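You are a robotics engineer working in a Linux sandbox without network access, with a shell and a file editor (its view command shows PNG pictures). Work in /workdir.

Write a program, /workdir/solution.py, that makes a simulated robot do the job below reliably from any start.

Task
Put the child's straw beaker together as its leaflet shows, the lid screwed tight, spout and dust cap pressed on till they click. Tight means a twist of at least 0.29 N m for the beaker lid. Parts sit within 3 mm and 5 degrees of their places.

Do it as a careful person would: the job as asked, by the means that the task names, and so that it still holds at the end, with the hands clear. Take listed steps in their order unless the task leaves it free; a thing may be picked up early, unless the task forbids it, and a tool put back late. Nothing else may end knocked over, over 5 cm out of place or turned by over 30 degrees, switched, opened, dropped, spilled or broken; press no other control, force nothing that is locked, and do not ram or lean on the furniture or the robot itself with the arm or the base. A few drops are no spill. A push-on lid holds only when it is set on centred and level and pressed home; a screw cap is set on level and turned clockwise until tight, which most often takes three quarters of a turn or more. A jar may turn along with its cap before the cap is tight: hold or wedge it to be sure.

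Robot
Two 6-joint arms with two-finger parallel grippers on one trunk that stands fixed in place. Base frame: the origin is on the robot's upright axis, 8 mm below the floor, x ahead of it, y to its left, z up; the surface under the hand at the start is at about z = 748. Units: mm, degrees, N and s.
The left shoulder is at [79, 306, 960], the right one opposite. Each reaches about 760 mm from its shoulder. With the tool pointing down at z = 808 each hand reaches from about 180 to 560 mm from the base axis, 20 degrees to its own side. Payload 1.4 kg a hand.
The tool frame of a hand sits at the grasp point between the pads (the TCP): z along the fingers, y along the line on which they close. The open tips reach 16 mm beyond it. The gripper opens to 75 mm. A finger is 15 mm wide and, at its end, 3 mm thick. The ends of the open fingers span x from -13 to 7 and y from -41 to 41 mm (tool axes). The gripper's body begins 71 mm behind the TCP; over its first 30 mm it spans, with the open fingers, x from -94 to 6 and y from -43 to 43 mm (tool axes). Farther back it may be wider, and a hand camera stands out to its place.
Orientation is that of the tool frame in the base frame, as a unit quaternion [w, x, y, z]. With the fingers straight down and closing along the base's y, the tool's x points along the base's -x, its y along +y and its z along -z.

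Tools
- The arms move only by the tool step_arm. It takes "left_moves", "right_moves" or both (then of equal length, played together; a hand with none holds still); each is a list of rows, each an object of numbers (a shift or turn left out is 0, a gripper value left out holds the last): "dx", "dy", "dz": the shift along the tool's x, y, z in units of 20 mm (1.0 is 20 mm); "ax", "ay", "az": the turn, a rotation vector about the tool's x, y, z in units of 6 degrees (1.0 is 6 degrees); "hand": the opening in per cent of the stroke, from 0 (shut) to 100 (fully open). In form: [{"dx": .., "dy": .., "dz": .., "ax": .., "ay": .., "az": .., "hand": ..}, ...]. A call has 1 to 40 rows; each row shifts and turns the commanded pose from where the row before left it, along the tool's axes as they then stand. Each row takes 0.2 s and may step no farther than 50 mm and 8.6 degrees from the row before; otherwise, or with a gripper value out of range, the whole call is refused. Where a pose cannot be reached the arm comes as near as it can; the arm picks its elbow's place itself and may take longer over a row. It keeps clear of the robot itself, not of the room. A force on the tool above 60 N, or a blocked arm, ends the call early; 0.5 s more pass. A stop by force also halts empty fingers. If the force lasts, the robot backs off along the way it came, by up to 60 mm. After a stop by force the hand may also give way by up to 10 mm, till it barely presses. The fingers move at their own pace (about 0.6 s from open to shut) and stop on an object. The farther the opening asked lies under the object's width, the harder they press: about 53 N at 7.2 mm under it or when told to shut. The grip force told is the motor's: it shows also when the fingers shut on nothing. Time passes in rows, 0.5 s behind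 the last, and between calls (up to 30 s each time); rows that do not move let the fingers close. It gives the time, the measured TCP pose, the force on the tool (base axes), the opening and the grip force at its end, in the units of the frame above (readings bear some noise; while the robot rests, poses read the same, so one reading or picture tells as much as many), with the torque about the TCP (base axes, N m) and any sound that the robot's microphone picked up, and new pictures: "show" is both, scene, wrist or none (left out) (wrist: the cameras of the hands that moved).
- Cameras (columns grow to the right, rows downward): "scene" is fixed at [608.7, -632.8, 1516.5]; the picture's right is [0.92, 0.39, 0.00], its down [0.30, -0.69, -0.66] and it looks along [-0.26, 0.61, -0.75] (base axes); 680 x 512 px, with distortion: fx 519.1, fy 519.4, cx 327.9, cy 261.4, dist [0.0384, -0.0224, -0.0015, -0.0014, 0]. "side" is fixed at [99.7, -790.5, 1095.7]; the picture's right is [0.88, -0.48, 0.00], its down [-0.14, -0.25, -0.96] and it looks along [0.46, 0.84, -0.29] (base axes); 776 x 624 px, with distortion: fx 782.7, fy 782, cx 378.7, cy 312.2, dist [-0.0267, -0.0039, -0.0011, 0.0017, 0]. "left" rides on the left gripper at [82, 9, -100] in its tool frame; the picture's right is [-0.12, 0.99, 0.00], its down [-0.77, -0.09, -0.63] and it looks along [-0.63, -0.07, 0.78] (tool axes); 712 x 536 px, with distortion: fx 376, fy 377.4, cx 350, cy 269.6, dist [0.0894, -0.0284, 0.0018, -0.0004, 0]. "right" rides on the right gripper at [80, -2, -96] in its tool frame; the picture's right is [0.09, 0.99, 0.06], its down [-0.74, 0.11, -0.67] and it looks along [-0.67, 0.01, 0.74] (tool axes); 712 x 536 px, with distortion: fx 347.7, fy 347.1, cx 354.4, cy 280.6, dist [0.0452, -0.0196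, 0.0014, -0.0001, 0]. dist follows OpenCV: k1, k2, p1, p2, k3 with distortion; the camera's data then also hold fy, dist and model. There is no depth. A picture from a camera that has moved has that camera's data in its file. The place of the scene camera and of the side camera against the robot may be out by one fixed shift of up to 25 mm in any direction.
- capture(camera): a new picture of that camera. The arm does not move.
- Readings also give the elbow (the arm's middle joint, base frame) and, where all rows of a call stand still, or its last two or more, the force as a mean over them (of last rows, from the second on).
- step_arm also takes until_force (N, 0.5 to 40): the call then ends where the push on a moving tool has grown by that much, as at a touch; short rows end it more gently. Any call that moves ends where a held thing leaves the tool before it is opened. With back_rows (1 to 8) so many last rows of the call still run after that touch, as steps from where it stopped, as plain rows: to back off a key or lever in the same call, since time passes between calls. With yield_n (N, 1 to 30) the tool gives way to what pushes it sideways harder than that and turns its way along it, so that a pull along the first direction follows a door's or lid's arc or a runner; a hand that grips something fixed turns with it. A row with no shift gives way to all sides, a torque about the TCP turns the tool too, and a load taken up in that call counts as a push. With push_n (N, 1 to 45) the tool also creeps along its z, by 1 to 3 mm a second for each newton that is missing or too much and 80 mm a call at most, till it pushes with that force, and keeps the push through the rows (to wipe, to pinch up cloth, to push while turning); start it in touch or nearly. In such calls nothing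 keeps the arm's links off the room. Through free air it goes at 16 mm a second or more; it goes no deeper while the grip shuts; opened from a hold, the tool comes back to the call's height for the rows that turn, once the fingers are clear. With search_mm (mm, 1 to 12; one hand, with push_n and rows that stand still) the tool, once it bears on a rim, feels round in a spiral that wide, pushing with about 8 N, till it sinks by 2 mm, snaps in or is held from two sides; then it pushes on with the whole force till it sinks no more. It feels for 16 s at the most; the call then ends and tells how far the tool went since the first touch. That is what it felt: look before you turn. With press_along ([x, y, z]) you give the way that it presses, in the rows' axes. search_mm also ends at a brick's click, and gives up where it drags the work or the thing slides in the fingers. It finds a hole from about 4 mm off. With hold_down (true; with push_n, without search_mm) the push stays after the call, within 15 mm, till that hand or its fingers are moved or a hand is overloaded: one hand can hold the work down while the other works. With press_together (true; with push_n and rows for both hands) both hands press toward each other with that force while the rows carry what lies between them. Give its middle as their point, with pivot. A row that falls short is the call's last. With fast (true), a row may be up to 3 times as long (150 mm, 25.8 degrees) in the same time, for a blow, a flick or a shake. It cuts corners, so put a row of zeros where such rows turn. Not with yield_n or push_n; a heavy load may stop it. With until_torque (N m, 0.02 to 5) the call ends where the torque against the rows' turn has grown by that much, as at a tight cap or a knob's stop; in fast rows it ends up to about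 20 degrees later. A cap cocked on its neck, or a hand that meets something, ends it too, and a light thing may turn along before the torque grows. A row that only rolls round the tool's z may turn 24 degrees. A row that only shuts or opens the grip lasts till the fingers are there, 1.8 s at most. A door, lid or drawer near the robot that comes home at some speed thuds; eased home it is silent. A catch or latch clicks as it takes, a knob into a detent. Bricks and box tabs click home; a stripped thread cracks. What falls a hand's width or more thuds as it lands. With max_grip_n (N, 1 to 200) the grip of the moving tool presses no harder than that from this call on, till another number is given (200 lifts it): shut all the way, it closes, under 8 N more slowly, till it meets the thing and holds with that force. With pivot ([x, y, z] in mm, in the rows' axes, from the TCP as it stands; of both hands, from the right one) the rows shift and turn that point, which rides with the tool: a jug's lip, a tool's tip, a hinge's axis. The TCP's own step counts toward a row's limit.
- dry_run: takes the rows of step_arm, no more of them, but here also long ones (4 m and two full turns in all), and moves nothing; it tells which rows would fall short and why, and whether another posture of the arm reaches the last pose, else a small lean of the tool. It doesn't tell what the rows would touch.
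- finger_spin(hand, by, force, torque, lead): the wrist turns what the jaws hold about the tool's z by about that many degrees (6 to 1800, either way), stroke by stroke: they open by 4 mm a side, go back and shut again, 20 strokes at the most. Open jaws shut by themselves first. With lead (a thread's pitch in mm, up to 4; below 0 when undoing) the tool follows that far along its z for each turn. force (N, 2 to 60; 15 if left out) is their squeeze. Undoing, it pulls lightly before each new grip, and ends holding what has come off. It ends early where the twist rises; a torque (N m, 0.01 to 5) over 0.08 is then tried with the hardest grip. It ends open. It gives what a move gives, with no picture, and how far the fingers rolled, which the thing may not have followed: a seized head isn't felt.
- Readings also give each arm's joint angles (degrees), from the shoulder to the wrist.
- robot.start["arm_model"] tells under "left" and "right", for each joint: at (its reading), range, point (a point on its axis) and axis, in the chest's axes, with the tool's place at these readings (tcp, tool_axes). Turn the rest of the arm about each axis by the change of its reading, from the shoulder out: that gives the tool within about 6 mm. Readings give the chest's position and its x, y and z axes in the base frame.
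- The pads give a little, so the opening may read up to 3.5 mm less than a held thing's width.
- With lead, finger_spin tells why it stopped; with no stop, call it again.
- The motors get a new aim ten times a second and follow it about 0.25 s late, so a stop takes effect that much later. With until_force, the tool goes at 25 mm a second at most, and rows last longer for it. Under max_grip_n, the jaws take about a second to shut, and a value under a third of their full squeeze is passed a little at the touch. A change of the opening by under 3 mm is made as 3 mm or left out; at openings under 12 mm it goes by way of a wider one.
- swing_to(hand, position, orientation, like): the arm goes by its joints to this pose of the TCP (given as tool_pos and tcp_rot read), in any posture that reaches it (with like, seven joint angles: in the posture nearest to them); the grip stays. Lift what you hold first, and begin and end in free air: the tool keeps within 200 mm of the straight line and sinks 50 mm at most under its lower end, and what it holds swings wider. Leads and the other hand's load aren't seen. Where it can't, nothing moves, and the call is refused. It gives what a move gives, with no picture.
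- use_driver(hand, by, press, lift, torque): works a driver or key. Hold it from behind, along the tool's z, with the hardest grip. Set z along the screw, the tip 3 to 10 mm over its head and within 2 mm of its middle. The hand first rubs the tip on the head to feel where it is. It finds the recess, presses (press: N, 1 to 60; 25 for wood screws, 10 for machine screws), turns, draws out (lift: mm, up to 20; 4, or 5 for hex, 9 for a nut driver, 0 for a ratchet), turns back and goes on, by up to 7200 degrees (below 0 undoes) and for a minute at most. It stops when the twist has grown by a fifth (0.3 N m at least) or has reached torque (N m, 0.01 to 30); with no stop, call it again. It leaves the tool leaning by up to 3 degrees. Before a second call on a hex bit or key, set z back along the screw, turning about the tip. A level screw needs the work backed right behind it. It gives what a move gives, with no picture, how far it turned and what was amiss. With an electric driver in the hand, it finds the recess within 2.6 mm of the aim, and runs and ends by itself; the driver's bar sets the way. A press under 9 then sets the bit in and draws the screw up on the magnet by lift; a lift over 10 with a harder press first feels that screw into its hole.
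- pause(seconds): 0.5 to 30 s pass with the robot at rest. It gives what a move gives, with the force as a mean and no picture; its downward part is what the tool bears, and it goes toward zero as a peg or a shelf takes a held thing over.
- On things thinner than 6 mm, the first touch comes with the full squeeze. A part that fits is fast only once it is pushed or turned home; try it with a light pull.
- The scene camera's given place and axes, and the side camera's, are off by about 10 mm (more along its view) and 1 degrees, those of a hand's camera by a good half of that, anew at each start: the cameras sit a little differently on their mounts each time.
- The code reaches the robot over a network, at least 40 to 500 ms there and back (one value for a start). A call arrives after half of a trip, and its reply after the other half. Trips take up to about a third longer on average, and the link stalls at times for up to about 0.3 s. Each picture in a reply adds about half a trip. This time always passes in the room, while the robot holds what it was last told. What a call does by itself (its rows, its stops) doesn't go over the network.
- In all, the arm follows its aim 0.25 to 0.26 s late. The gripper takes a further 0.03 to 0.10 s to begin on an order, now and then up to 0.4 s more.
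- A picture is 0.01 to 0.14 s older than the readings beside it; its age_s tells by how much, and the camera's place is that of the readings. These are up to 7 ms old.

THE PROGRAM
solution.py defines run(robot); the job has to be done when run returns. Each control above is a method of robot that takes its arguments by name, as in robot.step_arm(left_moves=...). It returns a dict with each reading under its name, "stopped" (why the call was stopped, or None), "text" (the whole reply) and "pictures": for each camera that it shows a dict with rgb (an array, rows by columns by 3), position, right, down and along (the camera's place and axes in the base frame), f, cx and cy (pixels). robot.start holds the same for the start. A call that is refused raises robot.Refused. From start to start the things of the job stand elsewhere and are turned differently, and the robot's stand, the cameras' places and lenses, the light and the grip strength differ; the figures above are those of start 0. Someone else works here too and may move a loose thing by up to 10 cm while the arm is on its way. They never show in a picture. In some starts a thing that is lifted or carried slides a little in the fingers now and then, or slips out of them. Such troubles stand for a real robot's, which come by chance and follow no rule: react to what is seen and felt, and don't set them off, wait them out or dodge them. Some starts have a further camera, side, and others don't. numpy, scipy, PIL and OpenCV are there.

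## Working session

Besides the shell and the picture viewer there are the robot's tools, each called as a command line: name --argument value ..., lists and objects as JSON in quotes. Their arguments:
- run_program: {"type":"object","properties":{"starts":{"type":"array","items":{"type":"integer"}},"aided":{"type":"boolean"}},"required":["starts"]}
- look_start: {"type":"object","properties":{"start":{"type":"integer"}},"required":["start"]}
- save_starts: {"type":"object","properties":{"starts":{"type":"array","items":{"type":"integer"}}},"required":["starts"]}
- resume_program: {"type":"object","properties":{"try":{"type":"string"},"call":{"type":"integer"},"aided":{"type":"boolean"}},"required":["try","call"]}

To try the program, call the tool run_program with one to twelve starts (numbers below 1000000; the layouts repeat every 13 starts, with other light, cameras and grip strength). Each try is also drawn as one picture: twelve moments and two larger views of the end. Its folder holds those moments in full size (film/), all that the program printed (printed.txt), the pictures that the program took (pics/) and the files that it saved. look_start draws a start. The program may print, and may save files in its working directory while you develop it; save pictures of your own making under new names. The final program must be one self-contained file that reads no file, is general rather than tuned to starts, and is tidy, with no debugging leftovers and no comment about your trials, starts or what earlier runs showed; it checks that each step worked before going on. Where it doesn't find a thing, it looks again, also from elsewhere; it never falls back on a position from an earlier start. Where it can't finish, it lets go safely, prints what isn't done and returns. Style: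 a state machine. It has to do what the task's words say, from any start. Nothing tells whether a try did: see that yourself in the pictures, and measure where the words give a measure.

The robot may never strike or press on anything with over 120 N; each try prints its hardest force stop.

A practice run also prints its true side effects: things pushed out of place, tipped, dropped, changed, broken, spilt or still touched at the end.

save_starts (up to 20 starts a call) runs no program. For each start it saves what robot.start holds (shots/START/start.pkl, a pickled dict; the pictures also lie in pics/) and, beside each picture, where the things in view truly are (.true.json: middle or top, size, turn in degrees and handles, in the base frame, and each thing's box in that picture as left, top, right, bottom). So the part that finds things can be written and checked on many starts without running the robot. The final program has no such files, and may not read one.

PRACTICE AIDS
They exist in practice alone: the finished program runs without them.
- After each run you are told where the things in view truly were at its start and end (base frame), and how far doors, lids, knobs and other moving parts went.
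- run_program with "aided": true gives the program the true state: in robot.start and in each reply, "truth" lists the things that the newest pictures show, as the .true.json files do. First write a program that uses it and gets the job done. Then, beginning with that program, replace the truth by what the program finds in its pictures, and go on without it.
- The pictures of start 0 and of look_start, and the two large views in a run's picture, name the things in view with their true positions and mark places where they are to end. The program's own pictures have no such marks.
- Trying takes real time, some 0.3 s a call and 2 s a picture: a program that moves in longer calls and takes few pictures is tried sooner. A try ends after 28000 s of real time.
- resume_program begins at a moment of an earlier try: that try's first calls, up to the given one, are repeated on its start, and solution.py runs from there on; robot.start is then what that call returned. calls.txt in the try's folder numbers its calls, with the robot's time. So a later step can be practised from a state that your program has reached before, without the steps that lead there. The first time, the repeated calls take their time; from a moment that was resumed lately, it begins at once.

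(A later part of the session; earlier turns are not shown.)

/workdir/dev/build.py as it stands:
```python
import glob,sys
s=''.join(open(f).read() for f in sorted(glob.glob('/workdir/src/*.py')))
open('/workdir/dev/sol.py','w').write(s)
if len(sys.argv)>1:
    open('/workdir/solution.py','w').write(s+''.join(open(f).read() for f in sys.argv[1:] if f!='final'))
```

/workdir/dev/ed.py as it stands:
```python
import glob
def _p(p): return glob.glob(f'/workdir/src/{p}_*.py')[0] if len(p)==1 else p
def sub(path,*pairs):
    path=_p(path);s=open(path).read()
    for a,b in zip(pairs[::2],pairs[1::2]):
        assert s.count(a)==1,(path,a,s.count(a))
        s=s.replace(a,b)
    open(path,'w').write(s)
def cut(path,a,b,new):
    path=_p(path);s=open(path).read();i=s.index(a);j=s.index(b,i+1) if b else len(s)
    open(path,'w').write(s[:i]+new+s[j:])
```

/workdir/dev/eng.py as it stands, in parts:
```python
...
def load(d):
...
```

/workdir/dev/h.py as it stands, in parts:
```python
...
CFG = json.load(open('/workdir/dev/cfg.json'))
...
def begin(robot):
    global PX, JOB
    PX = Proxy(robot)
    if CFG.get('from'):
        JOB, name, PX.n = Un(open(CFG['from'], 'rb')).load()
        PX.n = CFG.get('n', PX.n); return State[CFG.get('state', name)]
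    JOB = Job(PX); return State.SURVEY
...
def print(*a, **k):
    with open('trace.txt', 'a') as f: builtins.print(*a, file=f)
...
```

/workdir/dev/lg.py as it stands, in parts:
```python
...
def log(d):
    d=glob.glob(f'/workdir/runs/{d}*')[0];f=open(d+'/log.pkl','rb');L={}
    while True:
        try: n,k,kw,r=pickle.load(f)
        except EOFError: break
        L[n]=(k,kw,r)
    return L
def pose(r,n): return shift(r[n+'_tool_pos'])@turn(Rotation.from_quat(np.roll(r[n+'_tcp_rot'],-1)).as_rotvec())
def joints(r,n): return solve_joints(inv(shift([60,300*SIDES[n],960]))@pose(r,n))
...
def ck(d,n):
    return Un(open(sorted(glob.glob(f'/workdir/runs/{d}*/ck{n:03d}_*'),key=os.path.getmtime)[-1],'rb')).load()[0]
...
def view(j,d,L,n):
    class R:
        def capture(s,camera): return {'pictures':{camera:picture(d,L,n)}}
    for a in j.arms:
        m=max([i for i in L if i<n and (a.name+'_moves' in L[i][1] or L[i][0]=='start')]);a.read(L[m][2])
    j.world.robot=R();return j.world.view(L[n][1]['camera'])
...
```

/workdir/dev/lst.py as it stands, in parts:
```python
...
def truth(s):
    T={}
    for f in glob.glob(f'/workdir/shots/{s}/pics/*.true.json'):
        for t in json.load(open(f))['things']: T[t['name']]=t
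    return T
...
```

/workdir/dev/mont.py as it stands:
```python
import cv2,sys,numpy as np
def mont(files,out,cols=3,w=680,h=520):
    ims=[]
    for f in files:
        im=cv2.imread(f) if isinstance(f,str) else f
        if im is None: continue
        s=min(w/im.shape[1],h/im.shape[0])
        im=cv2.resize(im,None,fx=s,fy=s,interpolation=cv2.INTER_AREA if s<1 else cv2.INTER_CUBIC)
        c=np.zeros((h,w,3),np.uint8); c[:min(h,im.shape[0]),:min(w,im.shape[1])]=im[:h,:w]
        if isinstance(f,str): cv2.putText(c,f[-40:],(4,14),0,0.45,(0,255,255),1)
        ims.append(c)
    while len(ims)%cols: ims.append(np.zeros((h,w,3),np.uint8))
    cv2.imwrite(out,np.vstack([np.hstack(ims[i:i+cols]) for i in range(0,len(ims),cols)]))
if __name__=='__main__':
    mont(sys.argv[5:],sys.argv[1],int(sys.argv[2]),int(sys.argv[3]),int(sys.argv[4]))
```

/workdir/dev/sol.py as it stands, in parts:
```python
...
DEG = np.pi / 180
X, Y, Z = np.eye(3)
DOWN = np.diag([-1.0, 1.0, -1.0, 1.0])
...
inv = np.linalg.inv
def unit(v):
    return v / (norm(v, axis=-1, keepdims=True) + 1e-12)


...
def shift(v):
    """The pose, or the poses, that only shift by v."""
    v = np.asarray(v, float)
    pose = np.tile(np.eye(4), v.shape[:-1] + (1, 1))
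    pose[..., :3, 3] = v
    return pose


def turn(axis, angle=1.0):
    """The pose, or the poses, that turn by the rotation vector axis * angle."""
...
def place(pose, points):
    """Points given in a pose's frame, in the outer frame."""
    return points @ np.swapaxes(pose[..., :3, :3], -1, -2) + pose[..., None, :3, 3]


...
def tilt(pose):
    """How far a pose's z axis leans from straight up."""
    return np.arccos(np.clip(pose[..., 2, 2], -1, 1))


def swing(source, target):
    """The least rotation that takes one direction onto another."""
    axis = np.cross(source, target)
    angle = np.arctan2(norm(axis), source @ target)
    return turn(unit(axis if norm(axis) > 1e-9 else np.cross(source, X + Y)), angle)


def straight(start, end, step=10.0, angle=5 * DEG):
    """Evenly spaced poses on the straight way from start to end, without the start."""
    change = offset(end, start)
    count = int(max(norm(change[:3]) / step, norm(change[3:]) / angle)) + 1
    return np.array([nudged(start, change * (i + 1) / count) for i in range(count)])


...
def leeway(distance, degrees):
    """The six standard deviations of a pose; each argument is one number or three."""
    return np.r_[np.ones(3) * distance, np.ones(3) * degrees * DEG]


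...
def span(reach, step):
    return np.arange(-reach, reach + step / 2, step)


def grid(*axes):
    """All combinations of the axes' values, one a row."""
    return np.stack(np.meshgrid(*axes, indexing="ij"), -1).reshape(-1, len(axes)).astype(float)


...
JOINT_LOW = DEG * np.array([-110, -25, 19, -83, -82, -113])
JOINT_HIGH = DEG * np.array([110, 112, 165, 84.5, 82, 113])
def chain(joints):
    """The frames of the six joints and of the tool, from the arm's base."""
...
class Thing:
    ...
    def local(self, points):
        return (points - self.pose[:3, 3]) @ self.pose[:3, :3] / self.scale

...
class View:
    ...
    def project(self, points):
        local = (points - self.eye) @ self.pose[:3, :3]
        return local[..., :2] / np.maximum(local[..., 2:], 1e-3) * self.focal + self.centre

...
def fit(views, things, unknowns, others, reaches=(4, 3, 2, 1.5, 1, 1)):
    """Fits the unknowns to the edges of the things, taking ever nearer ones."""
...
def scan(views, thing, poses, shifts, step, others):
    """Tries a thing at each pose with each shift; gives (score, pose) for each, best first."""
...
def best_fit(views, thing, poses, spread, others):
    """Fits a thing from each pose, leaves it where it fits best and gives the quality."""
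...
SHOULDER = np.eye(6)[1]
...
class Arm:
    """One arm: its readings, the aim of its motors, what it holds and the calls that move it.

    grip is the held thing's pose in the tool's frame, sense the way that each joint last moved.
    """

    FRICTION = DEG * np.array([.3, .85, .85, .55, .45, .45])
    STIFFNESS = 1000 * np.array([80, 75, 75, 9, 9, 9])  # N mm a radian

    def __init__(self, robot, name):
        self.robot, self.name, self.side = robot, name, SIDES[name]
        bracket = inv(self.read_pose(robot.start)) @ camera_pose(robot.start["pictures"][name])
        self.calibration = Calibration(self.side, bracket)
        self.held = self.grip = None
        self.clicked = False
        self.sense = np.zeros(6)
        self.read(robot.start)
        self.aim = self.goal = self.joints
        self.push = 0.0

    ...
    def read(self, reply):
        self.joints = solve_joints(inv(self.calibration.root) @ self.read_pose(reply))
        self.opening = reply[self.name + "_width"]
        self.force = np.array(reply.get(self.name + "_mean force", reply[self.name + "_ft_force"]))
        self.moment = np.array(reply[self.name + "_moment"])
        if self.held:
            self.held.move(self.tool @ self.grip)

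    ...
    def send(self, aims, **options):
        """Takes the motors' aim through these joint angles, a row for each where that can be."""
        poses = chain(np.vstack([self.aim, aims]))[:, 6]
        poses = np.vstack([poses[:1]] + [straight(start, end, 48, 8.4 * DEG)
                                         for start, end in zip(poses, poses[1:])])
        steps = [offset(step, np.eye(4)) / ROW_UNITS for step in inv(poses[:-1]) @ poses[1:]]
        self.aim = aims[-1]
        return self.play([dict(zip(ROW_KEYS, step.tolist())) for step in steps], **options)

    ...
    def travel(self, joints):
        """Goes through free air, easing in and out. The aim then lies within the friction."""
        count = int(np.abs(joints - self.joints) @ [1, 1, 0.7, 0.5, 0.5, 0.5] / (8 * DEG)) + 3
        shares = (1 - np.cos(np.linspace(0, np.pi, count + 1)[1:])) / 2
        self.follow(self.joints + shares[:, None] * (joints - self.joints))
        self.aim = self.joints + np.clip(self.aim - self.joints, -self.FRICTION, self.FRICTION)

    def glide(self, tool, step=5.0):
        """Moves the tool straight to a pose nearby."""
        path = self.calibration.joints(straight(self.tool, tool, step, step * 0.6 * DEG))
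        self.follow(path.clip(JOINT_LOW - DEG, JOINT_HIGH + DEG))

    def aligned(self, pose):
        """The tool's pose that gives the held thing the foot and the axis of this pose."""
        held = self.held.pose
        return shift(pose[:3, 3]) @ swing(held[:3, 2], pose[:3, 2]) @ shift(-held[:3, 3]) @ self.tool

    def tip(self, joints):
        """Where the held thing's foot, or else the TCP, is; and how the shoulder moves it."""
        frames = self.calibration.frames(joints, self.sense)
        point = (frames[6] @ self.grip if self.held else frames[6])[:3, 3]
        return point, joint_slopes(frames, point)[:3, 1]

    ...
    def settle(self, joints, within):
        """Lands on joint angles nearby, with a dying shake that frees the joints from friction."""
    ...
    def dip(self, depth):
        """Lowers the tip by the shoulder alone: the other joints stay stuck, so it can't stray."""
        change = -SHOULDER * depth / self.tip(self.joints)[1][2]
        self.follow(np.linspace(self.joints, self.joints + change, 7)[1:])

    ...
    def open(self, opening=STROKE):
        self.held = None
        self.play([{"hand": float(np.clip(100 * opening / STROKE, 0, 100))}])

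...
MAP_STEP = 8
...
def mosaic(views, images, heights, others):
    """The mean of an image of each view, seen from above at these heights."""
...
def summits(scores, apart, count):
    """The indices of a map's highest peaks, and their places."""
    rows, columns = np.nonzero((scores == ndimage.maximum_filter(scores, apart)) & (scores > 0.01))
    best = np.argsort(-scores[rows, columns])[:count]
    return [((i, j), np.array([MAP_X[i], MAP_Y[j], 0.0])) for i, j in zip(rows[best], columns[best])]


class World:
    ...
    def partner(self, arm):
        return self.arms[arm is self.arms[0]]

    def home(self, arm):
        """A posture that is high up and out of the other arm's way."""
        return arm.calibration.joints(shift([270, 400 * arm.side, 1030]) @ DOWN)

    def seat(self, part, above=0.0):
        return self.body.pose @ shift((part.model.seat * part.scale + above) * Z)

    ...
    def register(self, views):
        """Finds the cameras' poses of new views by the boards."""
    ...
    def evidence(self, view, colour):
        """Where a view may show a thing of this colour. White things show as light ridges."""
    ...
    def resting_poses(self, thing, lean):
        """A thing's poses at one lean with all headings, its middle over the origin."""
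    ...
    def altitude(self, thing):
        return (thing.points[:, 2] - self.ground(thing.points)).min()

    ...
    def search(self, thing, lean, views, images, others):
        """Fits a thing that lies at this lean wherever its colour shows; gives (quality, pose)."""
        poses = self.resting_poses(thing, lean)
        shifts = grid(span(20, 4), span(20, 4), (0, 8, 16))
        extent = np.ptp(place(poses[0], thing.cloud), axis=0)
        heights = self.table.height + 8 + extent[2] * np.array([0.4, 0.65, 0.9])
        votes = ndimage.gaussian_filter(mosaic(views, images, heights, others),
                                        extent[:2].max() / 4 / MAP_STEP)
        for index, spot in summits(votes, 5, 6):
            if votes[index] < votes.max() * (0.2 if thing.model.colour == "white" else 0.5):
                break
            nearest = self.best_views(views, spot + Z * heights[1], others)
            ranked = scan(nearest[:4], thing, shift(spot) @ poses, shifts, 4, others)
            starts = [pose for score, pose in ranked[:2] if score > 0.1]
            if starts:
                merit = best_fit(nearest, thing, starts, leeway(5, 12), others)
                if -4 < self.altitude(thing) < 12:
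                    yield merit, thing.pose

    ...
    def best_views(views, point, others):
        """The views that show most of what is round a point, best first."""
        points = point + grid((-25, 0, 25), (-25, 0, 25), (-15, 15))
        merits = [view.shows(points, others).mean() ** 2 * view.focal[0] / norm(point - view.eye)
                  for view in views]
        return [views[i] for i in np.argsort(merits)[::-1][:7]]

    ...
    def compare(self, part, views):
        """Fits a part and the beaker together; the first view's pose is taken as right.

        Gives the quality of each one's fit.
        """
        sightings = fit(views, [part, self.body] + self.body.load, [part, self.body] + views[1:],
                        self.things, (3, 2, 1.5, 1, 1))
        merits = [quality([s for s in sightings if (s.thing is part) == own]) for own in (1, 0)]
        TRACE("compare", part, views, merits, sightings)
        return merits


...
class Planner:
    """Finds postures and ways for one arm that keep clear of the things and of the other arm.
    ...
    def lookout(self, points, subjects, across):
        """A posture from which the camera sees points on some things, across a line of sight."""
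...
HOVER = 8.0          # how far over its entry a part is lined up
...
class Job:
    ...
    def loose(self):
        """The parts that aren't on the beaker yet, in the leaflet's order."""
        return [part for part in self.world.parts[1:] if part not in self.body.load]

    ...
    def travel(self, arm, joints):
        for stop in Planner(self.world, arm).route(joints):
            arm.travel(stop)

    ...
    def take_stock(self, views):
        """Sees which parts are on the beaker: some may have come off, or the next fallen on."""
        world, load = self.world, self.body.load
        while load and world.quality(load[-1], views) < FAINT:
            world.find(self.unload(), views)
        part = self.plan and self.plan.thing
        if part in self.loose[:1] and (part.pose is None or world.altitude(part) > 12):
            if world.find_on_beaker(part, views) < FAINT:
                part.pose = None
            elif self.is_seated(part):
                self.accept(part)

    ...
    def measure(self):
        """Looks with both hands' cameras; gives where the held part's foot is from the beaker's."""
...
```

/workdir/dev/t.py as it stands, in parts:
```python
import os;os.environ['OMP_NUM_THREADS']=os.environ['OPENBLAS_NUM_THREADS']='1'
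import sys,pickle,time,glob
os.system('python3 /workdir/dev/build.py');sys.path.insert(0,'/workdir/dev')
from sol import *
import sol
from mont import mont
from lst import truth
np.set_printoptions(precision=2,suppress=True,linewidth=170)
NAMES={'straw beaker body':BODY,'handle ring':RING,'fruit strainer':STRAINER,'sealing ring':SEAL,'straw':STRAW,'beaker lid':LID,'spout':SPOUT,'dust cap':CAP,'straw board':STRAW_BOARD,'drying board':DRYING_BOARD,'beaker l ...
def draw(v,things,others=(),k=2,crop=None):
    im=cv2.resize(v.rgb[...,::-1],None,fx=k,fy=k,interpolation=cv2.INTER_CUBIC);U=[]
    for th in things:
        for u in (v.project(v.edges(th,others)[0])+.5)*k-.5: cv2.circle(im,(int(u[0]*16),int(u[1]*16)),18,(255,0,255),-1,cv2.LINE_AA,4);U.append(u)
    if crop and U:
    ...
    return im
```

```bash
cd /workdir && ls runs/023_start4 | grep -v '^t[0-9]' ; cat runs/023_start4/printed.txt | cut -c1-300; python3 -c "
import json;d=json.load(open('shots/4/pics/'+sorted(f for f in __import__('os').listdir('shots/4/pics') if 'true' in f)[0]));print(str(d)[:900])"; cat dev/sv.py dev/lst.py
```

```text
calls.txt
ck000_SURVEY.pk
ck058_CHOOSE.pk
ck058_PICK.pk
ck068_PUT_DOWN.pk
ck077_CHOOSE.pk
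ck077_PICK.pk
ck091_SET_ON.pk
ck118_CHECK.pk
ck120_CHOOSE.pk
ck120_PICK.pk
ck134_SET_ON.pk
ck155_CHECK.pk
ck157_CHOOSE.pk
ck157_PICK.pk
ck171_SET_ON.pk
ck338_RECOVER.pk
ck346_SURVEY.pk
ck375_CHOOSE.pk
ck375_SET_ON.pk
film
film.png
log.pkl
pics
printed.txt
solution.py
trace.txt
SETBACK 338 SET_ON (2): the sealing ring doesn't go on
Traceback (most recent call last):
ValueError: not enough values to unpack (expected 2, got 0)

During handling of the above exception, another exception occurred:

Traceback (most recent call last):
  File "solution.py", line 2336, in run
    loop(state)
    ~~~~^^^^^^^
  File "solution.py", line 2342, in loop
    try: state = getattr(JOB, state.name.lower())()
                 ~~~~~~~~~~~~~~~~~~~~~~~~~~~~~~~~^^
  File "solution.py", line 1986, in set_on
    self.travel(arm, above)
    ~~~~~~~~~~~^^^^^^^^^^^^
  File "solution.py", line 1774, in travel
    for stop in Planner(self.world, arm).route(joints):
                ~~~~~~~~~~~~~~~~~~~~~~~~~~~~~~^^^^^^^^
  File "solution.py", line 1613, in route
    if all(is_free(*leg, wanted) for leg in zip(stops, stops[1:])):
       ~~~^^^^^^^^^^^^^^^^^^^^^^^^^^^^^^^^^^^^^^^^^^^^^^^^^^^^^^^^
  File "solution.py", line 1613, in <genexpr>
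    if all(is_free(*leg, wanted) for leg in zip(stops, stops[1:])):
           ~~~~~~~^^^^^^^^^^^^^^
  File "solution.py", line 1609, in <lambda>
    is_free = cache(lambda *leg: self.is_free(np.array(leg[0]), np.array(leg[1]), leg[2]))
                                 ~~~~~~~~~~~~^^^^^^^^^^^^^^^^^^^^^^^^^^^^^^^^^^^^^^^^^^^^
  File "solution.py", line 1594, in is_free
    rooms = [self.room(joints, self.arm.opening, True) for joints in (start, end)]
             ~~~~~~~~~^^^^^^^^^^^^^^^^^^^^^^^^^^^^^^^^
  File "solution.py", line 1588, in room
    rooms.append(self.load_room(self.arm.held, tool @ self.arm.grip))
                 ~~~~~~~~~~~~~~^^^^^^^^^^^^^^^^^^^^^^^^^^^^^^^^^^^^^
  File "solution.py", line 1574, in load_room
    points = place(pose @ inv(thing.pose), thing.points[::7])
                          ~~~^^^^^^^^^^^^
numpy.linalg.LinAlgError: 0-dimensional array given. Array must be at least two-dimensional
{'time_s': 0.0, 'things': [{'name': 'straw beaker body', 'centre': [520.0, -122.0, 787.0], 'size': [54.0, 54.0, 91.0], 'yaw': 117.0, 'tilt': 0, 'foot_top_z': [741.0, 833.0]}, {'name': 'handle ring', 'centre': [718.0, 142.0, 775.0], 'size': [114.0, 58.0, 55.0], 'yaw': -97.0, 'tilt': 0, 'foot_top_z': [748.0, 803.0]}, {'name': 'fruit strainer', 'centre': [644.0, 196.0, 773.0], 'size': [45.0, 45.0, 48.0], 'yaw': 91.0, 'tilt': 0, 'foot_top_z': [749.0, 796.0]}, {'name': 'sealing ring', 'centre': [535.0, 86.0, 761.0], 'size': [45.0, 45.0, 9.0], 'yaw': 52.0, 'tilt': 0, 'foot_top_z': [756.0, 766.0], 'box': [91, 308, 132, 338]}, {'name': 'straw', 'centre': [476.0, -437.0, 802.0], 'size': [14.0, 14.0, 107.0], 'yaw': 78.0, 'tilt': 0, 'foot_top_z': [749.0, 856.0]}, {'name': 'beaker lid', 'centre': [561.0, -372.0, 764.0], 'size': [56.0, 56.0, 29.0], 'yaw': 90.0, 'tilt': 0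, 'foot_top_z': [749.0, 778.0]
from t import *
def survey(s,fixed=True):
    st,L,fx,F=pickle.load(open(f'/workdir/runs/005_start{s}/survey.pkl','rb'))
    class R:
        start=st;cur=st
        def capture(camera): return R.cur
    arms={n:Arm(R,n) for n in SIDES};w=World(R,list(arms.values()));V=[];q=[]
    for a in w.arms: b=a.calibration.bracket;q.append(w.find_bracket(a));a.db=offset(a.calibration.bracket,b)/leeway(1,1)
    for n,r,sense,aim in L:
        R.cur=r
        for a in w.arms: a.read(r)
        arms[n].sense=sense;V.append(w.view(n))
    for c,r in fx.items():
        R.cur=r
        if fixed: V.append(w.view(c))
    w.robot=None;w.bq=np.array(q)
    for a in w.arms: a.robot=None
    return w,V
def err(th,T):
    t=T.get([k for k,m in NAMES.items() if m is th.model][0],dict(centre=np.zeros(3),tilt=0));return np.r_[th.middle-t['centre'],tilt(th.pose)/DEG-t['tilt']].round(1)
if __name__=='__main__':
  if os.environ.get('TR'): sol.TRACE=print
  for s in sys.argv[1:]:
    t0=time.time();w,V=survey(s);T=truth(s);ok=w.calibrate(V);t1=time.time()
    print('start',s,w.bq,ok,'scale',round(w.table.scale,3),round(T.get('straw board',T.get('drying board'))['size'][0]/260,3),'z',round(w.table.height,1),T['straw beaker body']['foot_top_z'][0],[err(b,T)[:2] for b in w.boards])
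    print('  views',np.array([quality([Sighting(v,b,[],1) for b in w.boards]) for v in V]))
    if not ok: continue
    print('  leaflet',round(w.find_leaflet(V),2),w.leaflet.pose[:3,3],T.get('beaker leaflet',{}).get('centre'));t2=time.time()
    for i in (0,4,3,6,1,7,2,5):
        p=w.parts[i];m=w.find(p,V);print('  ',p.model.name.split()[0],round(m,2),(err(p,T)-err(w.body,T)*(i>0)) if m>.35 else '',end='')
    print('  t',np.diff([t0,t1,t2,time.time()]).round())
    for v in V: v.maps={}
    pickle.dump((w,V),open(f'/workdir/dev/w{s}.pk','wb'))
import json,glob,sys,os,pickle
def truth(s):
    T={}
    for f in glob.glob(f'/workdir/shots/{s}/pics/*.true.json'):
        for t in json.load(open(f))['things']: T[t['name']]=t
    return T
if __name__=='__main__':
  for s in sorted(int(x) for x in os.listdir('shots')):
    if len(sys.argv)>1 and s<int(sys.argv[1]): continue
    try: d=pickle.load(open(f'shots/{s}/start.pkl','rb'))
    except: continue
    print('start',s,d['left_tool_pos'],d['right_tool_pos'],{k:(v['position'].tolist(),v['rgb'].shape[:2],v['f']) for k,v in d['pictures'].items() if k in('scene','side')})
    for n,t in truth(s).items(): print('   ',n.ljust(18),t['centre'],t['size'],t['yaw'],t['tilt'],t['foot_top_z'],{k:v for k,v in t.items() if k not in('name','centre','size','yaw','tilt','foot_top_z','box')})
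```

```bash
cd /workdir/dev && cat > x.py <<'E'
from ed import *
sub('e','''    def home(self, arm):
        """A posture that is high up and out of the other arm's way."""
        return arm.calibration.joints(shift([270, 400 * arm.side, 1030]) @ DOWN)

''','')
sub('d','''        self.held = self.grip = None
        self.clicked = False
''','''        self.home = DEG * np.array([22 * self.side, 0, 98, 76, 0, 20 * self.side])
        self.held = self.grip = None
        self.clicked = False
''','''    grip is the held thing's pose in the tool's frame, sense the way that each joint last moved.
''','''    home is a posture high up and out of the other arm's way, grip the held thing's pose in the
    tool's frame, and sense the way that each joint last moved.
''','''        poses = chain(np.vstack([self.aim, aims]))[:, 6]
''','''        aims = np.clip(aims, JOINT_LOW - 2 * DEG, JOINT_HIGH + 2 * DEG)
        poses = chain(np.vstack([self.aim, aims]))[:, 6]
''')
import re
for k in 'fg':
    p=glob.glob(f'/workdir/src/{k}_*.py')[0];s=open(p).read()
    s=re.sub(r'(?:self\.)?world\.home\((world\.partner\(\w+\)|[\w.]+)\)',r'\1.home',s);open(p,'w').write(s)
sub('g','''        if part in self.loose[:1] and (part.pose is None or world.altitude(part) > 12):
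''','''        if part not in self.loose[:1] or self.holder:
            return
        if part.pose is None or world.altitude(part) > 12:
''')
E
python3 x.py; grep -n "home" ../src/*.py | cut -c1-150
cat > x.py <<'E'
from lg import *
d='023_start7';L=log(d);j=ck(d,58);w=j.world
V=[]
for n in L:
    if 4<n<=58 and L[n][0]=='capture': V.append(view(j,d,L,n))
print(len(V));w.register(V)
T=truth(7)['handle ring'];print(T)
pickle.dump((w.parts,),open('/tmp/p.pk','wb'))
th=w.parts[1];others=w.things
images=[w.evidence(v,'green') for v in V]
for lean in (0,60,180):
    poses=w.resting_poses(th,lean);shifts=grid(span(20,4),span(20,4),(0,8,16));extent=np.ptp(place(poses[0],th.cloud),axis=0)
    heights=w.table.height+8+extent[2]*np.array([.4,.65,.9])
    votes=ndimage.gaussian_filter(mosaic(V,images,heights,others),extent[:2].max()/4/MAP_STEP)
    for index,spot in summits(votes,5,3):
        nearest=w.best_views(V,spot+Z*heights[1],others)
        ranked=scan(nearest[:4],th,shift(spot)@poses,shifts,4,others)
        m=best_fit(nearest,th,[p for s,p in ranked[:2]],leeway(5,12),others)
        print(lean,spot,round(votes[index],2),[round(s,2) for s,p in ranked[:3]],round(m,2),th.middle,tilt(th.pose)/DEG,w.altitude(th))
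        if lean==60 and votes[index]==votes.max():
            for i,v in enumerate(nearest[:4]): cv2.imwrite(f'/tmp/r{i}.png',draw(v,[th],others,3,25))
E
python3 x.py && python3 mont.py /workdir/v/r7.png 4 350 350 /tmp/r[0-3].png
```

```text
../src/b_shapes.py:187:    button: float = 0.0  # height at which the fingertips press it home, if it is a push fit
../src/d_arm.py:19:    home is a posture high up and out of the other arm's way, grip the held thing's pose in the
../src/d_arm.py:30:        self.home = DEG * np.array([22 * self.side, 0, 98, 76, 0, 20 * self.side])
../src/f_planning.py:134:        ways += [[way[0], self.arm.home, way[1]] for way in ways]
../src/g_job.py:66:    def go_home(self, arm):
../src/g_job.py:67:        if np.abs(arm.home - arm.joints).max() > 8 * DEG:
../src/g_job.py:68:            self.travel(arm, arm.home)
../src/g_job.py:87:        self.go_home(self.world.partner(arm))
../src/g_job.py:99:                arm.travel(arm.home)
../src/g_job.py:124:        arm.travel(arm.home)
../src/g_job.py:209:        plans = [Planner(world, arm, [thing], world.partner(arm).home).move(thing, places, lift)
../src/g_job.py:255:        self.go_home(self.world.partner(arm))
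../src/g_job.py:353:    def is_home(self, arm, part):
../src/g_job.py:360:        home = self.is_seated(part, fastened=True)
../src/g_job.py:361:        if home:
../src/g_job.py:365:        return home
../src/g_job.py:398:            if self.is_home(arm, lid) and stroke >= 2:
../src/g_job.py:435:        self.go_home(helper)
../src/g_job.py:454:        planners = [Planner(world, a, [self.body], world.partner(a).home)
../src/g_job.py:496:        if not (self.is_home(arm, part) and (clicked or arm.clicked)):
../src/g_job.py:498:            raise Setback(f"the {part.model.name} doesn't click home")
../src/g_job.py:519:            self.go_home(arm)
../src/g_job.py:552:        words = {State.SCREW: "screwed down", State.TIGHTEN: "tight", State.PRESS: "pressed home"}
18
{'name': 'handle ring', 'centre': [525.0, 363.0, 767.0], 'size': [120.0, 61.0, 57.0], 'yaw': -177.0, 'tilt': 59, 'foot_top_z': [718.0, 816.0], 'box': [534, 270, 613, 348]}
0 [572. -48.   0.] 0.32 [np.float64(-0.01), np.float64(-0.02), np.float64(-0.03)] 0.23 [570.2  -61.28 770.3 ] 2.852723873988087 -10.260491833774267
0 [532. 376.   0.] 0.18 [np.float64(-0.12), np.float64(-0.13), np.float64(-0.15)] 0.12 [558.07 366.   787.69] 14.997742636046452 1.0067481017670161
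60 [572. -48.   0.] 0.31 [np.float64(0.03), np.float64(0.03), np.float64(0.02)] 0.31 [592.24 -31.36 757.8 ] 58.0619365191599 -12.152254689335109
60 [532. 376.   0.] 0.17 [np.float64(0.4), np.float64(0.31), np.float64(0.1)] 0.7 [528.44 363.06 767.72] 58.982496737997195 -0.28936948048885824
180 [572. -48.   0.] 0.32 [np.float64(-0.07), np.float64(-0.07), np.float64(-0.08)] 0.21 [592.87 -42.54 782.94] 175.60835295907827 1.484644180531518
180 [532. 376.   0.] 0.18 [np.float64(-0.08), np.float64(-0.11), np.float64(-0.11)] 0.21 [543.42 360.2  787.89] 173.19787131729504 5.2883634351471756
```

View /workdir/v/r7.png

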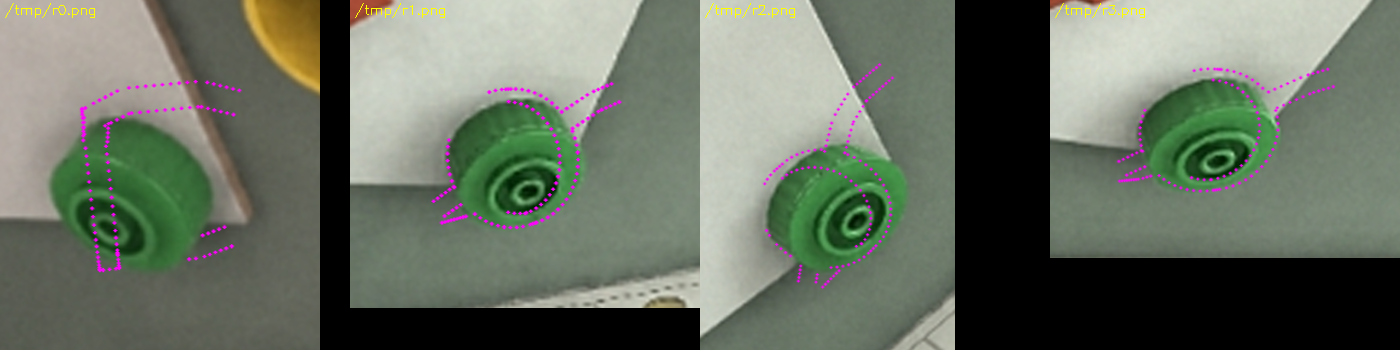

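```bash
cd /workdir/dev && cat > x.py <<'E'
from ed import *
sub('e','''            if votes[index] < votes.max() * (0.2 if thing.model.colour == "white" else 0.5):
''','''            if votes[index] < 0.15 * votes.max():
''')
E
python3 x.py; cat > x.py <<'E'
from lg import *
d='023_start4';L=log(d)
# settle behaviour
j=ck(d,171);a=j.arms[0]
prev=None
for n in range(176,260):
    k,kw,r=L[n]
    if 'left_moves' in kw:
        q=joints(r,'left');a.read(r);p=a.tip(q)[0]
        print(n,len(kw['left_moves']),(q/DEG).round(2),p.round(1),r['left_ft_force'])
E
python3 x.py
```

```text
178 9 [-49.33  51.88  58.84  39.36   3.56  -7.79] [ 428.1 -123.9  842.1] [-0.6, 0.1, -0.7]
179 9 [-49.28  52.16  59.36  38.48   3.4   -7.63] [ 428.6 -124.3  837.7] [-2.1, 2.7, -0.2]
180 9 [-49.12  52.13  58.55  39.08   3.42  -7.84] [ 430.7 -124.5  841.9] [-2.7, 3.3, -0.5]
181 9 [-49.16  51.73  58.95  38.95   3.49  -7.81] [ 430.2 -124.1  843.5] [-0.7, 0.7, -0.5]
182 9 [-49.22  51.96  58.69  38.89   3.6   -7.95] [ 430.6 -125.2  843. ] [-3.0, 4.3, -0.4]
183 9 [-49.1   52.05  58.92  39.26   3.31  -7.9 ] [ 429.  -122.8  840.2] [-0.1, -0.3, -0.2]
184 9 [-49.19  52.05  58.65  39.07   3.46  -7.89] [ 430.1 -124.7  842.1] [-0.9, 0.4, 0.9]
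187 10 [-49.18  52.81  58.62  39.24   3.37  -7.91] [ 428.5 -123.1  834.8] [-2.2, 1.2, -1.2]
190 10 [-49.17  53.07  58.16  39.43   3.36  -7.9 ] [ 429.1 -123.7  834.6] [0.0, -1.5, 1.0]
193 10 [-49.31  52.51  57.7   39.76   3.39  -7.93] [ 429.4 -126.1  842.2] [2.4, -1.8, -0.5]
196 9 [-49.24  52.08  58.8   39.02   3.28  -8.  ] [ 428.8 -125.   840.9] [-1.1, 0.9, -0.9]
199 9 [-49.15  51.92  58.86  38.63   3.3   -7.69] [ 430.8 -125.5  842.7] [1.2, -0.7, 0.0]
200 9 [-49.17  51.5   59.2   39.01   3.35  -7.9 ] [ 429.  -123.8  844.1] [0.4, -1.8, 0.2]
201 9 [-49.13  51.57  59.46  38.55   3.37  -7.81] [ 429.9 -123.8  842.7] [-1.9, 2.2, 0.0]
204 9 [-49.35  51.83  58.98  38.48   3.43  -8.12] [ 429.5 -127.   843.1] [1.5, -2.1, 0.2]
205 9 [-49.45  51.51  59.63  38.52   3.6   -7.96] [ 427.6 -125.1  842.3] [-1.6, 1.9, -0.7]
206 9 [-49.22  51.94  58.75  38.99   3.37  -7.9 ] [ 429.6 -125.1  842.6] [1.3, -2.0, 0.5]
207 9 [-49.25  52.23  58.58  38.95   3.49  -7.94] [ 430.  -125.3  840.9] [0.7, -1.8, 0.4]
208 9 [-49.39  51.78  58.97  39.02   3.56  -8.07] [ 428.2 -125.3  842.8] [-2.3, 3.2, -0.9]
209 9 [-49.4   52.07  58.85  38.68   3.51  -8.04] [ 429.  -126.5  841.3] [2.0, -2.8, 0.1]
210 9 [-49.45  52.    59.15  38.4    3.41  -8.01] [ 428.3 -126.9  840.6] [4.3, -3.6, 0.0]
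211 9 [-49.34  51.46  59.49  38.56   3.6   -8.22] [ 428.6 -125.   843.6] [1.6, -0.8, 0.6]
212 9 [-49.28  51.85  58.6   39.16   3.49  -8.08] [ 429.5 -125.5  844.1] [-0.9, 0.9, -0.4]
215 10 [-49.24  52.97  58.42  39.12   3.38  -8.07] [ 428.7 -124.5  834.5] [2.1, -0.6, 0.1]
218 10 [-49.23  53.    58.39  38.85   3.37  -8.01] [ 429.7 -125.3  834.9] [0.9, -0.8, 0.8]
221 10 [-49.3   52.02  58.5   38.49   3.4   -8.02] [ 431.1 -128.1  844.1] [-1.4, 0.8, -1.0]
224 9 [-49.52  53.5   55.53  41.9    3.53  -8.22] [ 427.4 -126.7  842.2] [0.2, -2.2, 0.5]
225 9 [-49.27  53.11  56.5   41.04   3.38  -7.84] [ 429.1 -125.1  841.6] [0.6, 0.4, 0.5]
226 9 [-49.51  53.79  54.72  42.58   3.54  -8.1 ] [ 427.8 -126.8  843.2] [2.0, -2.0, -0.3]
227 9 [-49.41  53.09  56.02  41.83   3.51  -8.26] [ 427.4 -125.2  843.4] [0.2, -0.1, -0.8]
228 9 [-49.32  53.69  54.97  42.27   3.4   -7.94] [ 429.2 -126.   843.1] [1.4, -1.5, -0.2]
229 9 [-49.37  53.52  56.17  41.38   3.5   -8.08] [ 428.  -125.1  839.1] [1.6, -3.1, -0.6]
230 9 [-49.32  53.16  56.19  41.68   3.35  -7.95] [ 427.7 -124.5  842. ] [-2.3, 1.4, -0.6]
231 9 [-49.3   53.58  55.66  41.58   3.47  -8.01] [ 429.5 -125.7  841.2] [-1.2, 0.7, -0.4]
232 9 [-49.46  53.15  56.17  41.68   3.56  -8.03] [ 427.2 -125.1  842.3] [1.2, -2.2, -1.0]
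233 9 [-49.5   52.87  56.17  41.94   3.61  -8.18] [ 426.5 -124.9  844.5] [0.2, -0.2, -0.1]
234 9 [-49.36  53.1   56.6   41.33   3.37  -7.99] [ 427.2 -124.5  840.7] [0.0, 0.6, -0.6]
235 9 [-49.42  52.88  56.61  41.5    3.55  -8.  ] [ 426.9 -124.3  842.5] [2.2, -3.1, -0.1]
238 9 [-49.34  53.24  55.86  41.92   3.11  -8.04] [ 427.1 -125.5  842.8] [1.9, -2.2, -0.2]
239 9 [-49.25  53.06  56.29  41.19   3.2   -7.97] [ 429.  -125.8  843.1] [-1.7, 0.7, -0.6]
240 9 [-49.39  53.36  56.1   41.37   3.27  -8.14] [ 427.8 -126.3  841.1] [1.7, -2.9, 0.4]
241 9 [-49.21  53.35  55.73  41.62   3.26  -8.08] [ 429.5 -125.6  842.9] [0.7, -2.0, 0.4]
242 9 [-49.4   53.3   55.69  41.93   3.19  -8.07] [ 427.3 -126.2  843.2] [0.0, -1.4, 0.1]
243 9 [-49.29  53.37  55.57  41.92   3.1   -8.2 ] [ 428.1 -126.1  843.3] [0.2, -0.1, 0.6]
246 9 [-49.21  53.02  56.4   41.49   3.13  -8.01] [ 428.  -124.4  842.4] [-0.7, -0.3, 0.1]
247 9 [-49.05  53.27  55.79  41.58   3.11  -8.07] [ 430.4 -125.   843.4] [-2.0, 2.0, -1.1]
248 9 [-49.22  53.22  55.79  42.01   3.05  -7.93] [ 427.9 -124.8  843.3] [0.9, -2.0, -0.1]
249 9 [-49.08  53.21  56.06  41.76   3.05  -8.05] [ 428.8 -123.8  842.2] [0.4, -1.5, 0.3]
250 9 [-49.25  52.95  56.28  41.59   3.2   -8.02] [ 428.1 -124.7  843.6] [-0.3, 0.2, -0.8]
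251 9 [-49.19  53.36  55.67  41.88   3.12  -7.99] [ 428.9 -125.1  842.8] [0.2, -0.6, 0.9]
254 10 [-49.18  54.44  55.44  41.84   3.08  -7.99] [ 428.3 -124.4  833.9] [-3.9, 3.4, -0.5]
257 10 [-49.18  54.72  54.9   42.     3.13  -7.96] [ 429.3 -125.2  834.1] [-2.2, 2.6, 0.1]
```

```bash
cd /workdir/dev && cat > x.py <<'E'
from ed import *
sub('a','''def straight(start, end,''','''def coaxial(pose, target):
    """The pose with the origin and the z axis of the target, but its own heading."""
    return shift(target[:3, 3]) @ swing(pose[:3, 2], target[:3, 2]) @ shift(-pose[:3, 3]) @ pose


def straight(start, end,''')
sub('d','''        held = self.held.pose
        return shift(pose[:3, 3]) @ swing(held[:3, 2], pose[:3, 2]) @ shift(-held[:3, 3]) @ self.tool
''','''        return coaxial(self.tool @ self.grip, pose) @ inv(self.grip)
''')
sub('e','''        sightings = fit(views, [part, self.body] + self.body.load, [part, self.body] + views[1:],
                        self.things, (3, 2, 1.5, 1, 1))
''','''        for fitted in self.body.load:
            fitted.expected = coaxial(fitted.pose, self.seat(fitted))
            fitted.spread = leeway(1, (0.7, 0.7, 10))
        things = [part, self.body] + self.body.load
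        sightings = fit(views, things, things + views[1:], self.things, (3, 2, 1.5, 1, 1))
''')
sub('h.py','''        PX.n = CFG.get('n', PX.n); return''','''        for a in JOB.arms: a.home = DEG * np.array([22 * a.side, 0, 98, 76, 0, 20 * a.side])
        PX.n = CFG.get('n', PX.n); return''')
E
python3 x.py
cat > exp.py <<'E'
J=JOB;w=J.world;plan=J.plan;arm=plan.arm;part=plan.thing;body=J.body;host=body.load[-1]
entry = part.model.entry * part.scale
tool = shift(plan.lift * Z) @ plan.place @ inv(arm.grip)
above, watcher = arm.calibration.joints(tool), w.partner(arm)
sight = (tool @ arm.calibration.mount)[:3, 3] - body.middle
mouth = place(body.pose, grid(span(25, 25), span(25, 25), np.linspace(50, max(130, entry + 50), 5)))
J.travel(watcher, Planner(w, watcher, partner_joints=above).lookout(mouth, [part, body] + body.load, sight))
J.travel(arm, above)
_T=TRACE
def TRACE(k,*a):
    if k in('compare',): _T(k,*a)
CFG['quiet']=1
def gate():
    p=place(host.pose,(entry-host.model.seat*host.scale)*Z[None])[0]
    d=unit(arm.tip(arm.joints)[1]*[1,1,0])
    G=shift(p);G[:3,:3]=swing(Z,body.pose[:3,2])[:3,:3]@np.c_[d,np.cross(Z,d),Z];return G
def meas(tag):
    J.measure();G=gate();r=inv(G)@part.pose
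    print(PX.n,tag,r[:3,3],r[:2,2]/DEG,'host',-(inv(G)@body.pose)[:2,3],round(body.local(G[:3,3])[2]*body.scale-entry,1),'bt',round(tilt(body.pose)/DEG,1));return r
def hover(lean,bias,play):
    for c in range(3):
        tool=arm.aligned(gate()@shift([bias[0],bias[1],0])@turn(Y,lean*DEG))
        joints=arm.calibration.joints(tool,arm.sense);joints=joints+SHOULDER*HOVER/arm.tip(joints)[1][2]
        miss=arm.miss(joints)
        if c and (miss<(play,3.5)).all(): break
        if np.abs(joints-arm.joints).max()>1.5*DEG: arm.glide(arm.calibration.tool(joints))
        arm.settle(joints,(0.8*play,2.5));r=meas('  hover')
    way=gate()[:3,:3].T@arm.tip(arm.joints)[1];print('   predicted',r[:2,3]-way[:2]*r[2,3]/way[2]);return r
meas('start')
for lean,bias in [(0,(0,0)),(7,(0,0)),(7,(-1.5,0)),(0,(0,0)),(7,(-1,1.5)),(7,(0,0)),(0,(1.5,0)),(7,(-2,-1))]:
    print('TRIAL',lean,bias)
    r=hover(lean,bias,1.2)
    arm.dip(r[2,3]+5);r=meas('  dip')
    for k in range(2):
        if r[2,3]+17*np.sin(tilt(r))<-1: break
        arm.settle(arm.calibration.joints(arm.aligned(gate()@shift([.5,0,-5])@turn(Y,lean*.7*DEG))),(9,9));r=meas('  wiggle')
    arm.dip(r[2,3]-9);meas('  up')
E
echo '{"from":"/workdir/runs/023_start4/ck171_SET_ON.pk","exp":"/workdir/dev/exp.py"}' > cfg.json; python3 build.py h.py; grep -n "^171\b\|^17[0-2]" ../runs/023_start4/calls.txt | cut -c1-100
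```

```text
170:170 415.1 s step_arm
171:171 415.4 s capture
172:172 419.1 s step_arm
```

resume_program --try "023_start4" --call 171

```text
start 4: the program ran to its end; ended at 783 s after 185 calls; force stops 0; side effects: straw cup basket is still touched; straw cup seal is still touched; picture: runs/024_start4/film.png
truly, at the start (base frame, mm): straw beaker body middle [520.0, -122.0, 787.0], turned 117.0 degrees; handle ring middle [718.0, 142.0, 775.0], turned -97.0 degrees; fruit strainer middle [644.0, 196.0, 773.0], turned 91.0 degrees; sealing ring middle [535.0, 86.0, 761.0], turned 52.0 degrees; straw middle [476.0, -437.0, 802.0], turned 78.0 degrees; beaker lid middle [561.0, -372.0, 764.0], turned 90.0 degrees; spout middle [487.0, -355.0, 759.0], turned 130.0 degrees; dust cap middle [358.0, -314.0, 772.0], turned -15.0 degrees; straw board middle [460.0, -371.0, 764.0], turned -114.0 degrees
truly, at the end (base frame, mm): straw beaker body middle [416.0, -114.0, 787.0], turned -157.0 degrees; handle ring middle [417.0, -115.0, 793.0], turned -158.0 degrees; fruit strainer middle [416.0, -113.0, 816.0], turned 53.0 degrees; sealing ring middle [417.0, -115.0, 845.0], turned 16.0 degrees; straw middle [476.0, -437.0, 802.0], turned 78.0 degrees; beaker lid middle [561.0, -372.0, 764.0], turned 90.0 degrees; spout middle [487.0, -355.0, 759.0], turned 130.0 degrees; dust cap middle [358.0, -314.0, 772.0], turned -15.0 degrees; straw board middle [460.0, -371.0, 764.0], turned -114.0 degrees; drying board middle [602.0, 128.0, 773.0], turned -103.0 degrees; beaker leaflet middle [824.0, -163.0, 874.0], turned -114.0 degrees
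```

```bash
cd /workdir && sed -E 's/ +/ /g; s/\[ /[/g' runs/024_start4/trace.txt | grep -v " up " | cut -c1-110
```

```text
177 start [1.3 -0. 25. ] [-1.3 -0.7] host [0.7 0.1] 0.2 bt 0.2
TRIAL 0 (0, 0)
183 hover [-1.4 1.4 7.9] [1.2 0.3] host [1.3 0.3] 0.2 bt 0.2
186 hover [-1.6 -0.4 9.4] [0.6 0.1] host [1.1 0.2] 0.3 bt 0.1
 predicted [0.5 -0.4]
189 dip [0.2 -0.4 -0.9] [2.9 0.9] host [1. -0.] 0.1 bt 0.2
192 wiggle [-0.7 0.2 -2.7] [0. 0.1] host [0.7 1.3] 1.2 bt 0.2
TRIAL 7 (0, 0)
205 hover [-1.3 -0.8 8.2] [7.9 -0.3] host [0.5 1.2] 0.3 bt 0.3
 predicted [0.4 -0.8]
208 dip [0.2 -0.7 1.3] [6.9 -0.2] host [0.2 1. ] 0.1 bt 0.3
211 wiggle [-1.7 0.2 -0.3] [5.2 0. ] host [-0. -0.] 0.0 bt 0.3
214 wiggle [-2.8 0. -1.1] [7.2 0.1] host [-0.2 0.3] 0.4 bt 0.5
TRIAL 7 (-1.5, 0)
224 hover [-3.6 0.5 7.4] [7.6 0.1] host [-1. 0.2] 0.2 bt 0.3
 predicted [-2. 0.5]
227 dip [-1.9 0.3 0.8] [6.8 0.2] host [-1.2 0.1] 0.1 bt 0.4
230 wiggle [-4.8 -0.6 -0.9] [6.8 0.8] host [0.1 0.9] 0.4 bt 0.5
233 wiggle [-1.8 0.2 -1.8] [7.2 0.4] host [-0. 1.] 0.8 bt 0.1
TRIAL 0 (0, 0)
243 hover [-1.2 -0.8 6.7] [-0.5 -0.2] host [-0.8 1.1] 0.3 bt 0.1
 predicted [0.3 -0.8]
246 dip [-1.3 -0.9 -1. ] [-1.4 -0.2] host [0.1 1.2] 1.1 bt 0.1
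249 wiggle [-0.7 -0.5 2.9] [1.3 0. ] host [0.2 0.6] 0.9 bt 0.2
252 wiggle [-0.9 0. -3.1] [0. 0.2] host [0.8 0.5] 0.9 bt 0.4
TRIAL 7 (-1, 1.5)
259 hover [-2.1 1.2 6.8] [7.6 -0.1] host [0.7 0.4] 0.2 bt 0.3
 predicted [-0.7 1.3]
262 dip [-0.7 1.2 0.7] [6.3 0.4] host [0.4 0.4] 0.2 bt 0.1
 265 compare sealing ring 0.67 0.49 
265 wiggle [-2.1 0.7 0.1] [9.7 0.8] host [0.4 -0.1] -0.3 bt 4.1
268 wiggle [-1.6 -0.1 0.8] [3.4 -0.7] host [-2.7 -1.2] 0.5 bt 2.6
TRIAL 7 (0, 0)
286 hover [-3.8 -1.2 7. ] [7. -1.5] host [0. -0.] -0.1 bt 1.0
292 hover [-3.2 -1.5 8.9] [6.8 -0.5] host [-0.5 -0. ] 0.1 bt 0.2
298 hover [-1.8 -0.2 6.8] [7.9 -0.2] host [-0.1 -0.2] 0.3 bt 0.1
 predicted [-0.3 -0.2]
301 dip [-2.7 -0.4 -0.5] [7.2 0.1] host [0.5 -0.4] 0.7 bt 0.0
304 wiggle [-1.6 0.3 -0.5] [5.4 -0. ] host [0. -0.4] 0.8 bt 0.2
307 wiggle [-2.4 0.1 -0.8] [6.2 0.3] host [-0. 0.1] 0.7 bt 0.3
TRIAL 0 (1.5, 0)
317 hover [-4.6 0. 8.1] [2.5 -0.2] host [-0.2 0.1] 0.2 bt 1.2
321 hover [-4.3 0.6 8.8] [-0.4 0.4] host [-0.6 -0.1] -0.1 bt 0.2
325 hover [-3.1 -0.3 9.8] [1.5 0. ] host [-0. 0.] 0.2 bt 0.1
 predicted [-1. -0.3]
328 dip [-3. -0. 0.8] [0.5 -0.2] host [-1.1 -0.1] 0.2 bt 0.3
331 wiggle [-3.5 -0.2 -1.2] [2.9 0.1] host [-0. 0.4] 1.0 bt 0.6
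334 wiggle [-3.7 -0.2 -1.3] [1.2 -0.1] host [-0.1 0.4] 1.1 bt 0.4
TRIAL 7 (-2, -1)
344 hover [-3. -0.7 9.6] [7.5 0.4] host [-1.2 0.8] 0.6 bt 0.1
 predicted [-0.9 -0.6]
347 dip [-2.1 0.3 0.5] [6.4 0.3] host [-0.4 0.1] 1.7 bt 0.8
350 wiggle [-2.6 0.2 -1.9] [5.5 0.1] host [-0.3 -0. ] 1.4 bt 0.3
353 wiggle [0.2 0.4 0.3] [5.2 -0.1] host [-0.9 -0.4] 0.9 bt 0.3
```

```bash
cd /workdir/dev && cat > x.py <<'E'
from lg import *
d='024_start4';L=log(d);j=ck('023_start4',171);a=j.arms[0]
print((inv(a.grip)).round(2))
tips=np.array([(x,y,16) for x in(-3,6) for y in (-a.opening/2,a.opening/2)]);print(place(inv(a.grip),tips))
F=[]
for n in (186,189,192,208,233,252,301,334):
    v=view(j,d,L,n);u=v.project(j.body.pose[:3,3]+Z*95).astype(int)
    im=v.rgb[max(u[1]-55,0):u[1]+45,max(u[0]-60,0):u[0]+60,::-1];f=f'/tmp/{n}.png';cv2.imwrite(f,cv2.resize(im,None,fx=4,fy=4,interpolation=cv2.INTER_CUBIC));F.append(f)
os.system('python3 mont.py /workdir/v/s.png 4 400 333 '+' '.join(F))
E
python3 x.py
```

```text
[[-0.88  0.    0.48 -6.17]
 [-0.    1.   -0.01 -0.19]
 [-0.48 -0.01 -0.88 18.55]
 [ 0.    0.    0.    1.  ]]
[[  4.13 -22.7    6.15]
 [  4.19  22.09   5.78]
 [ -3.76 -22.73   1.82]
 [ -3.7   22.07   1.45]]
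```

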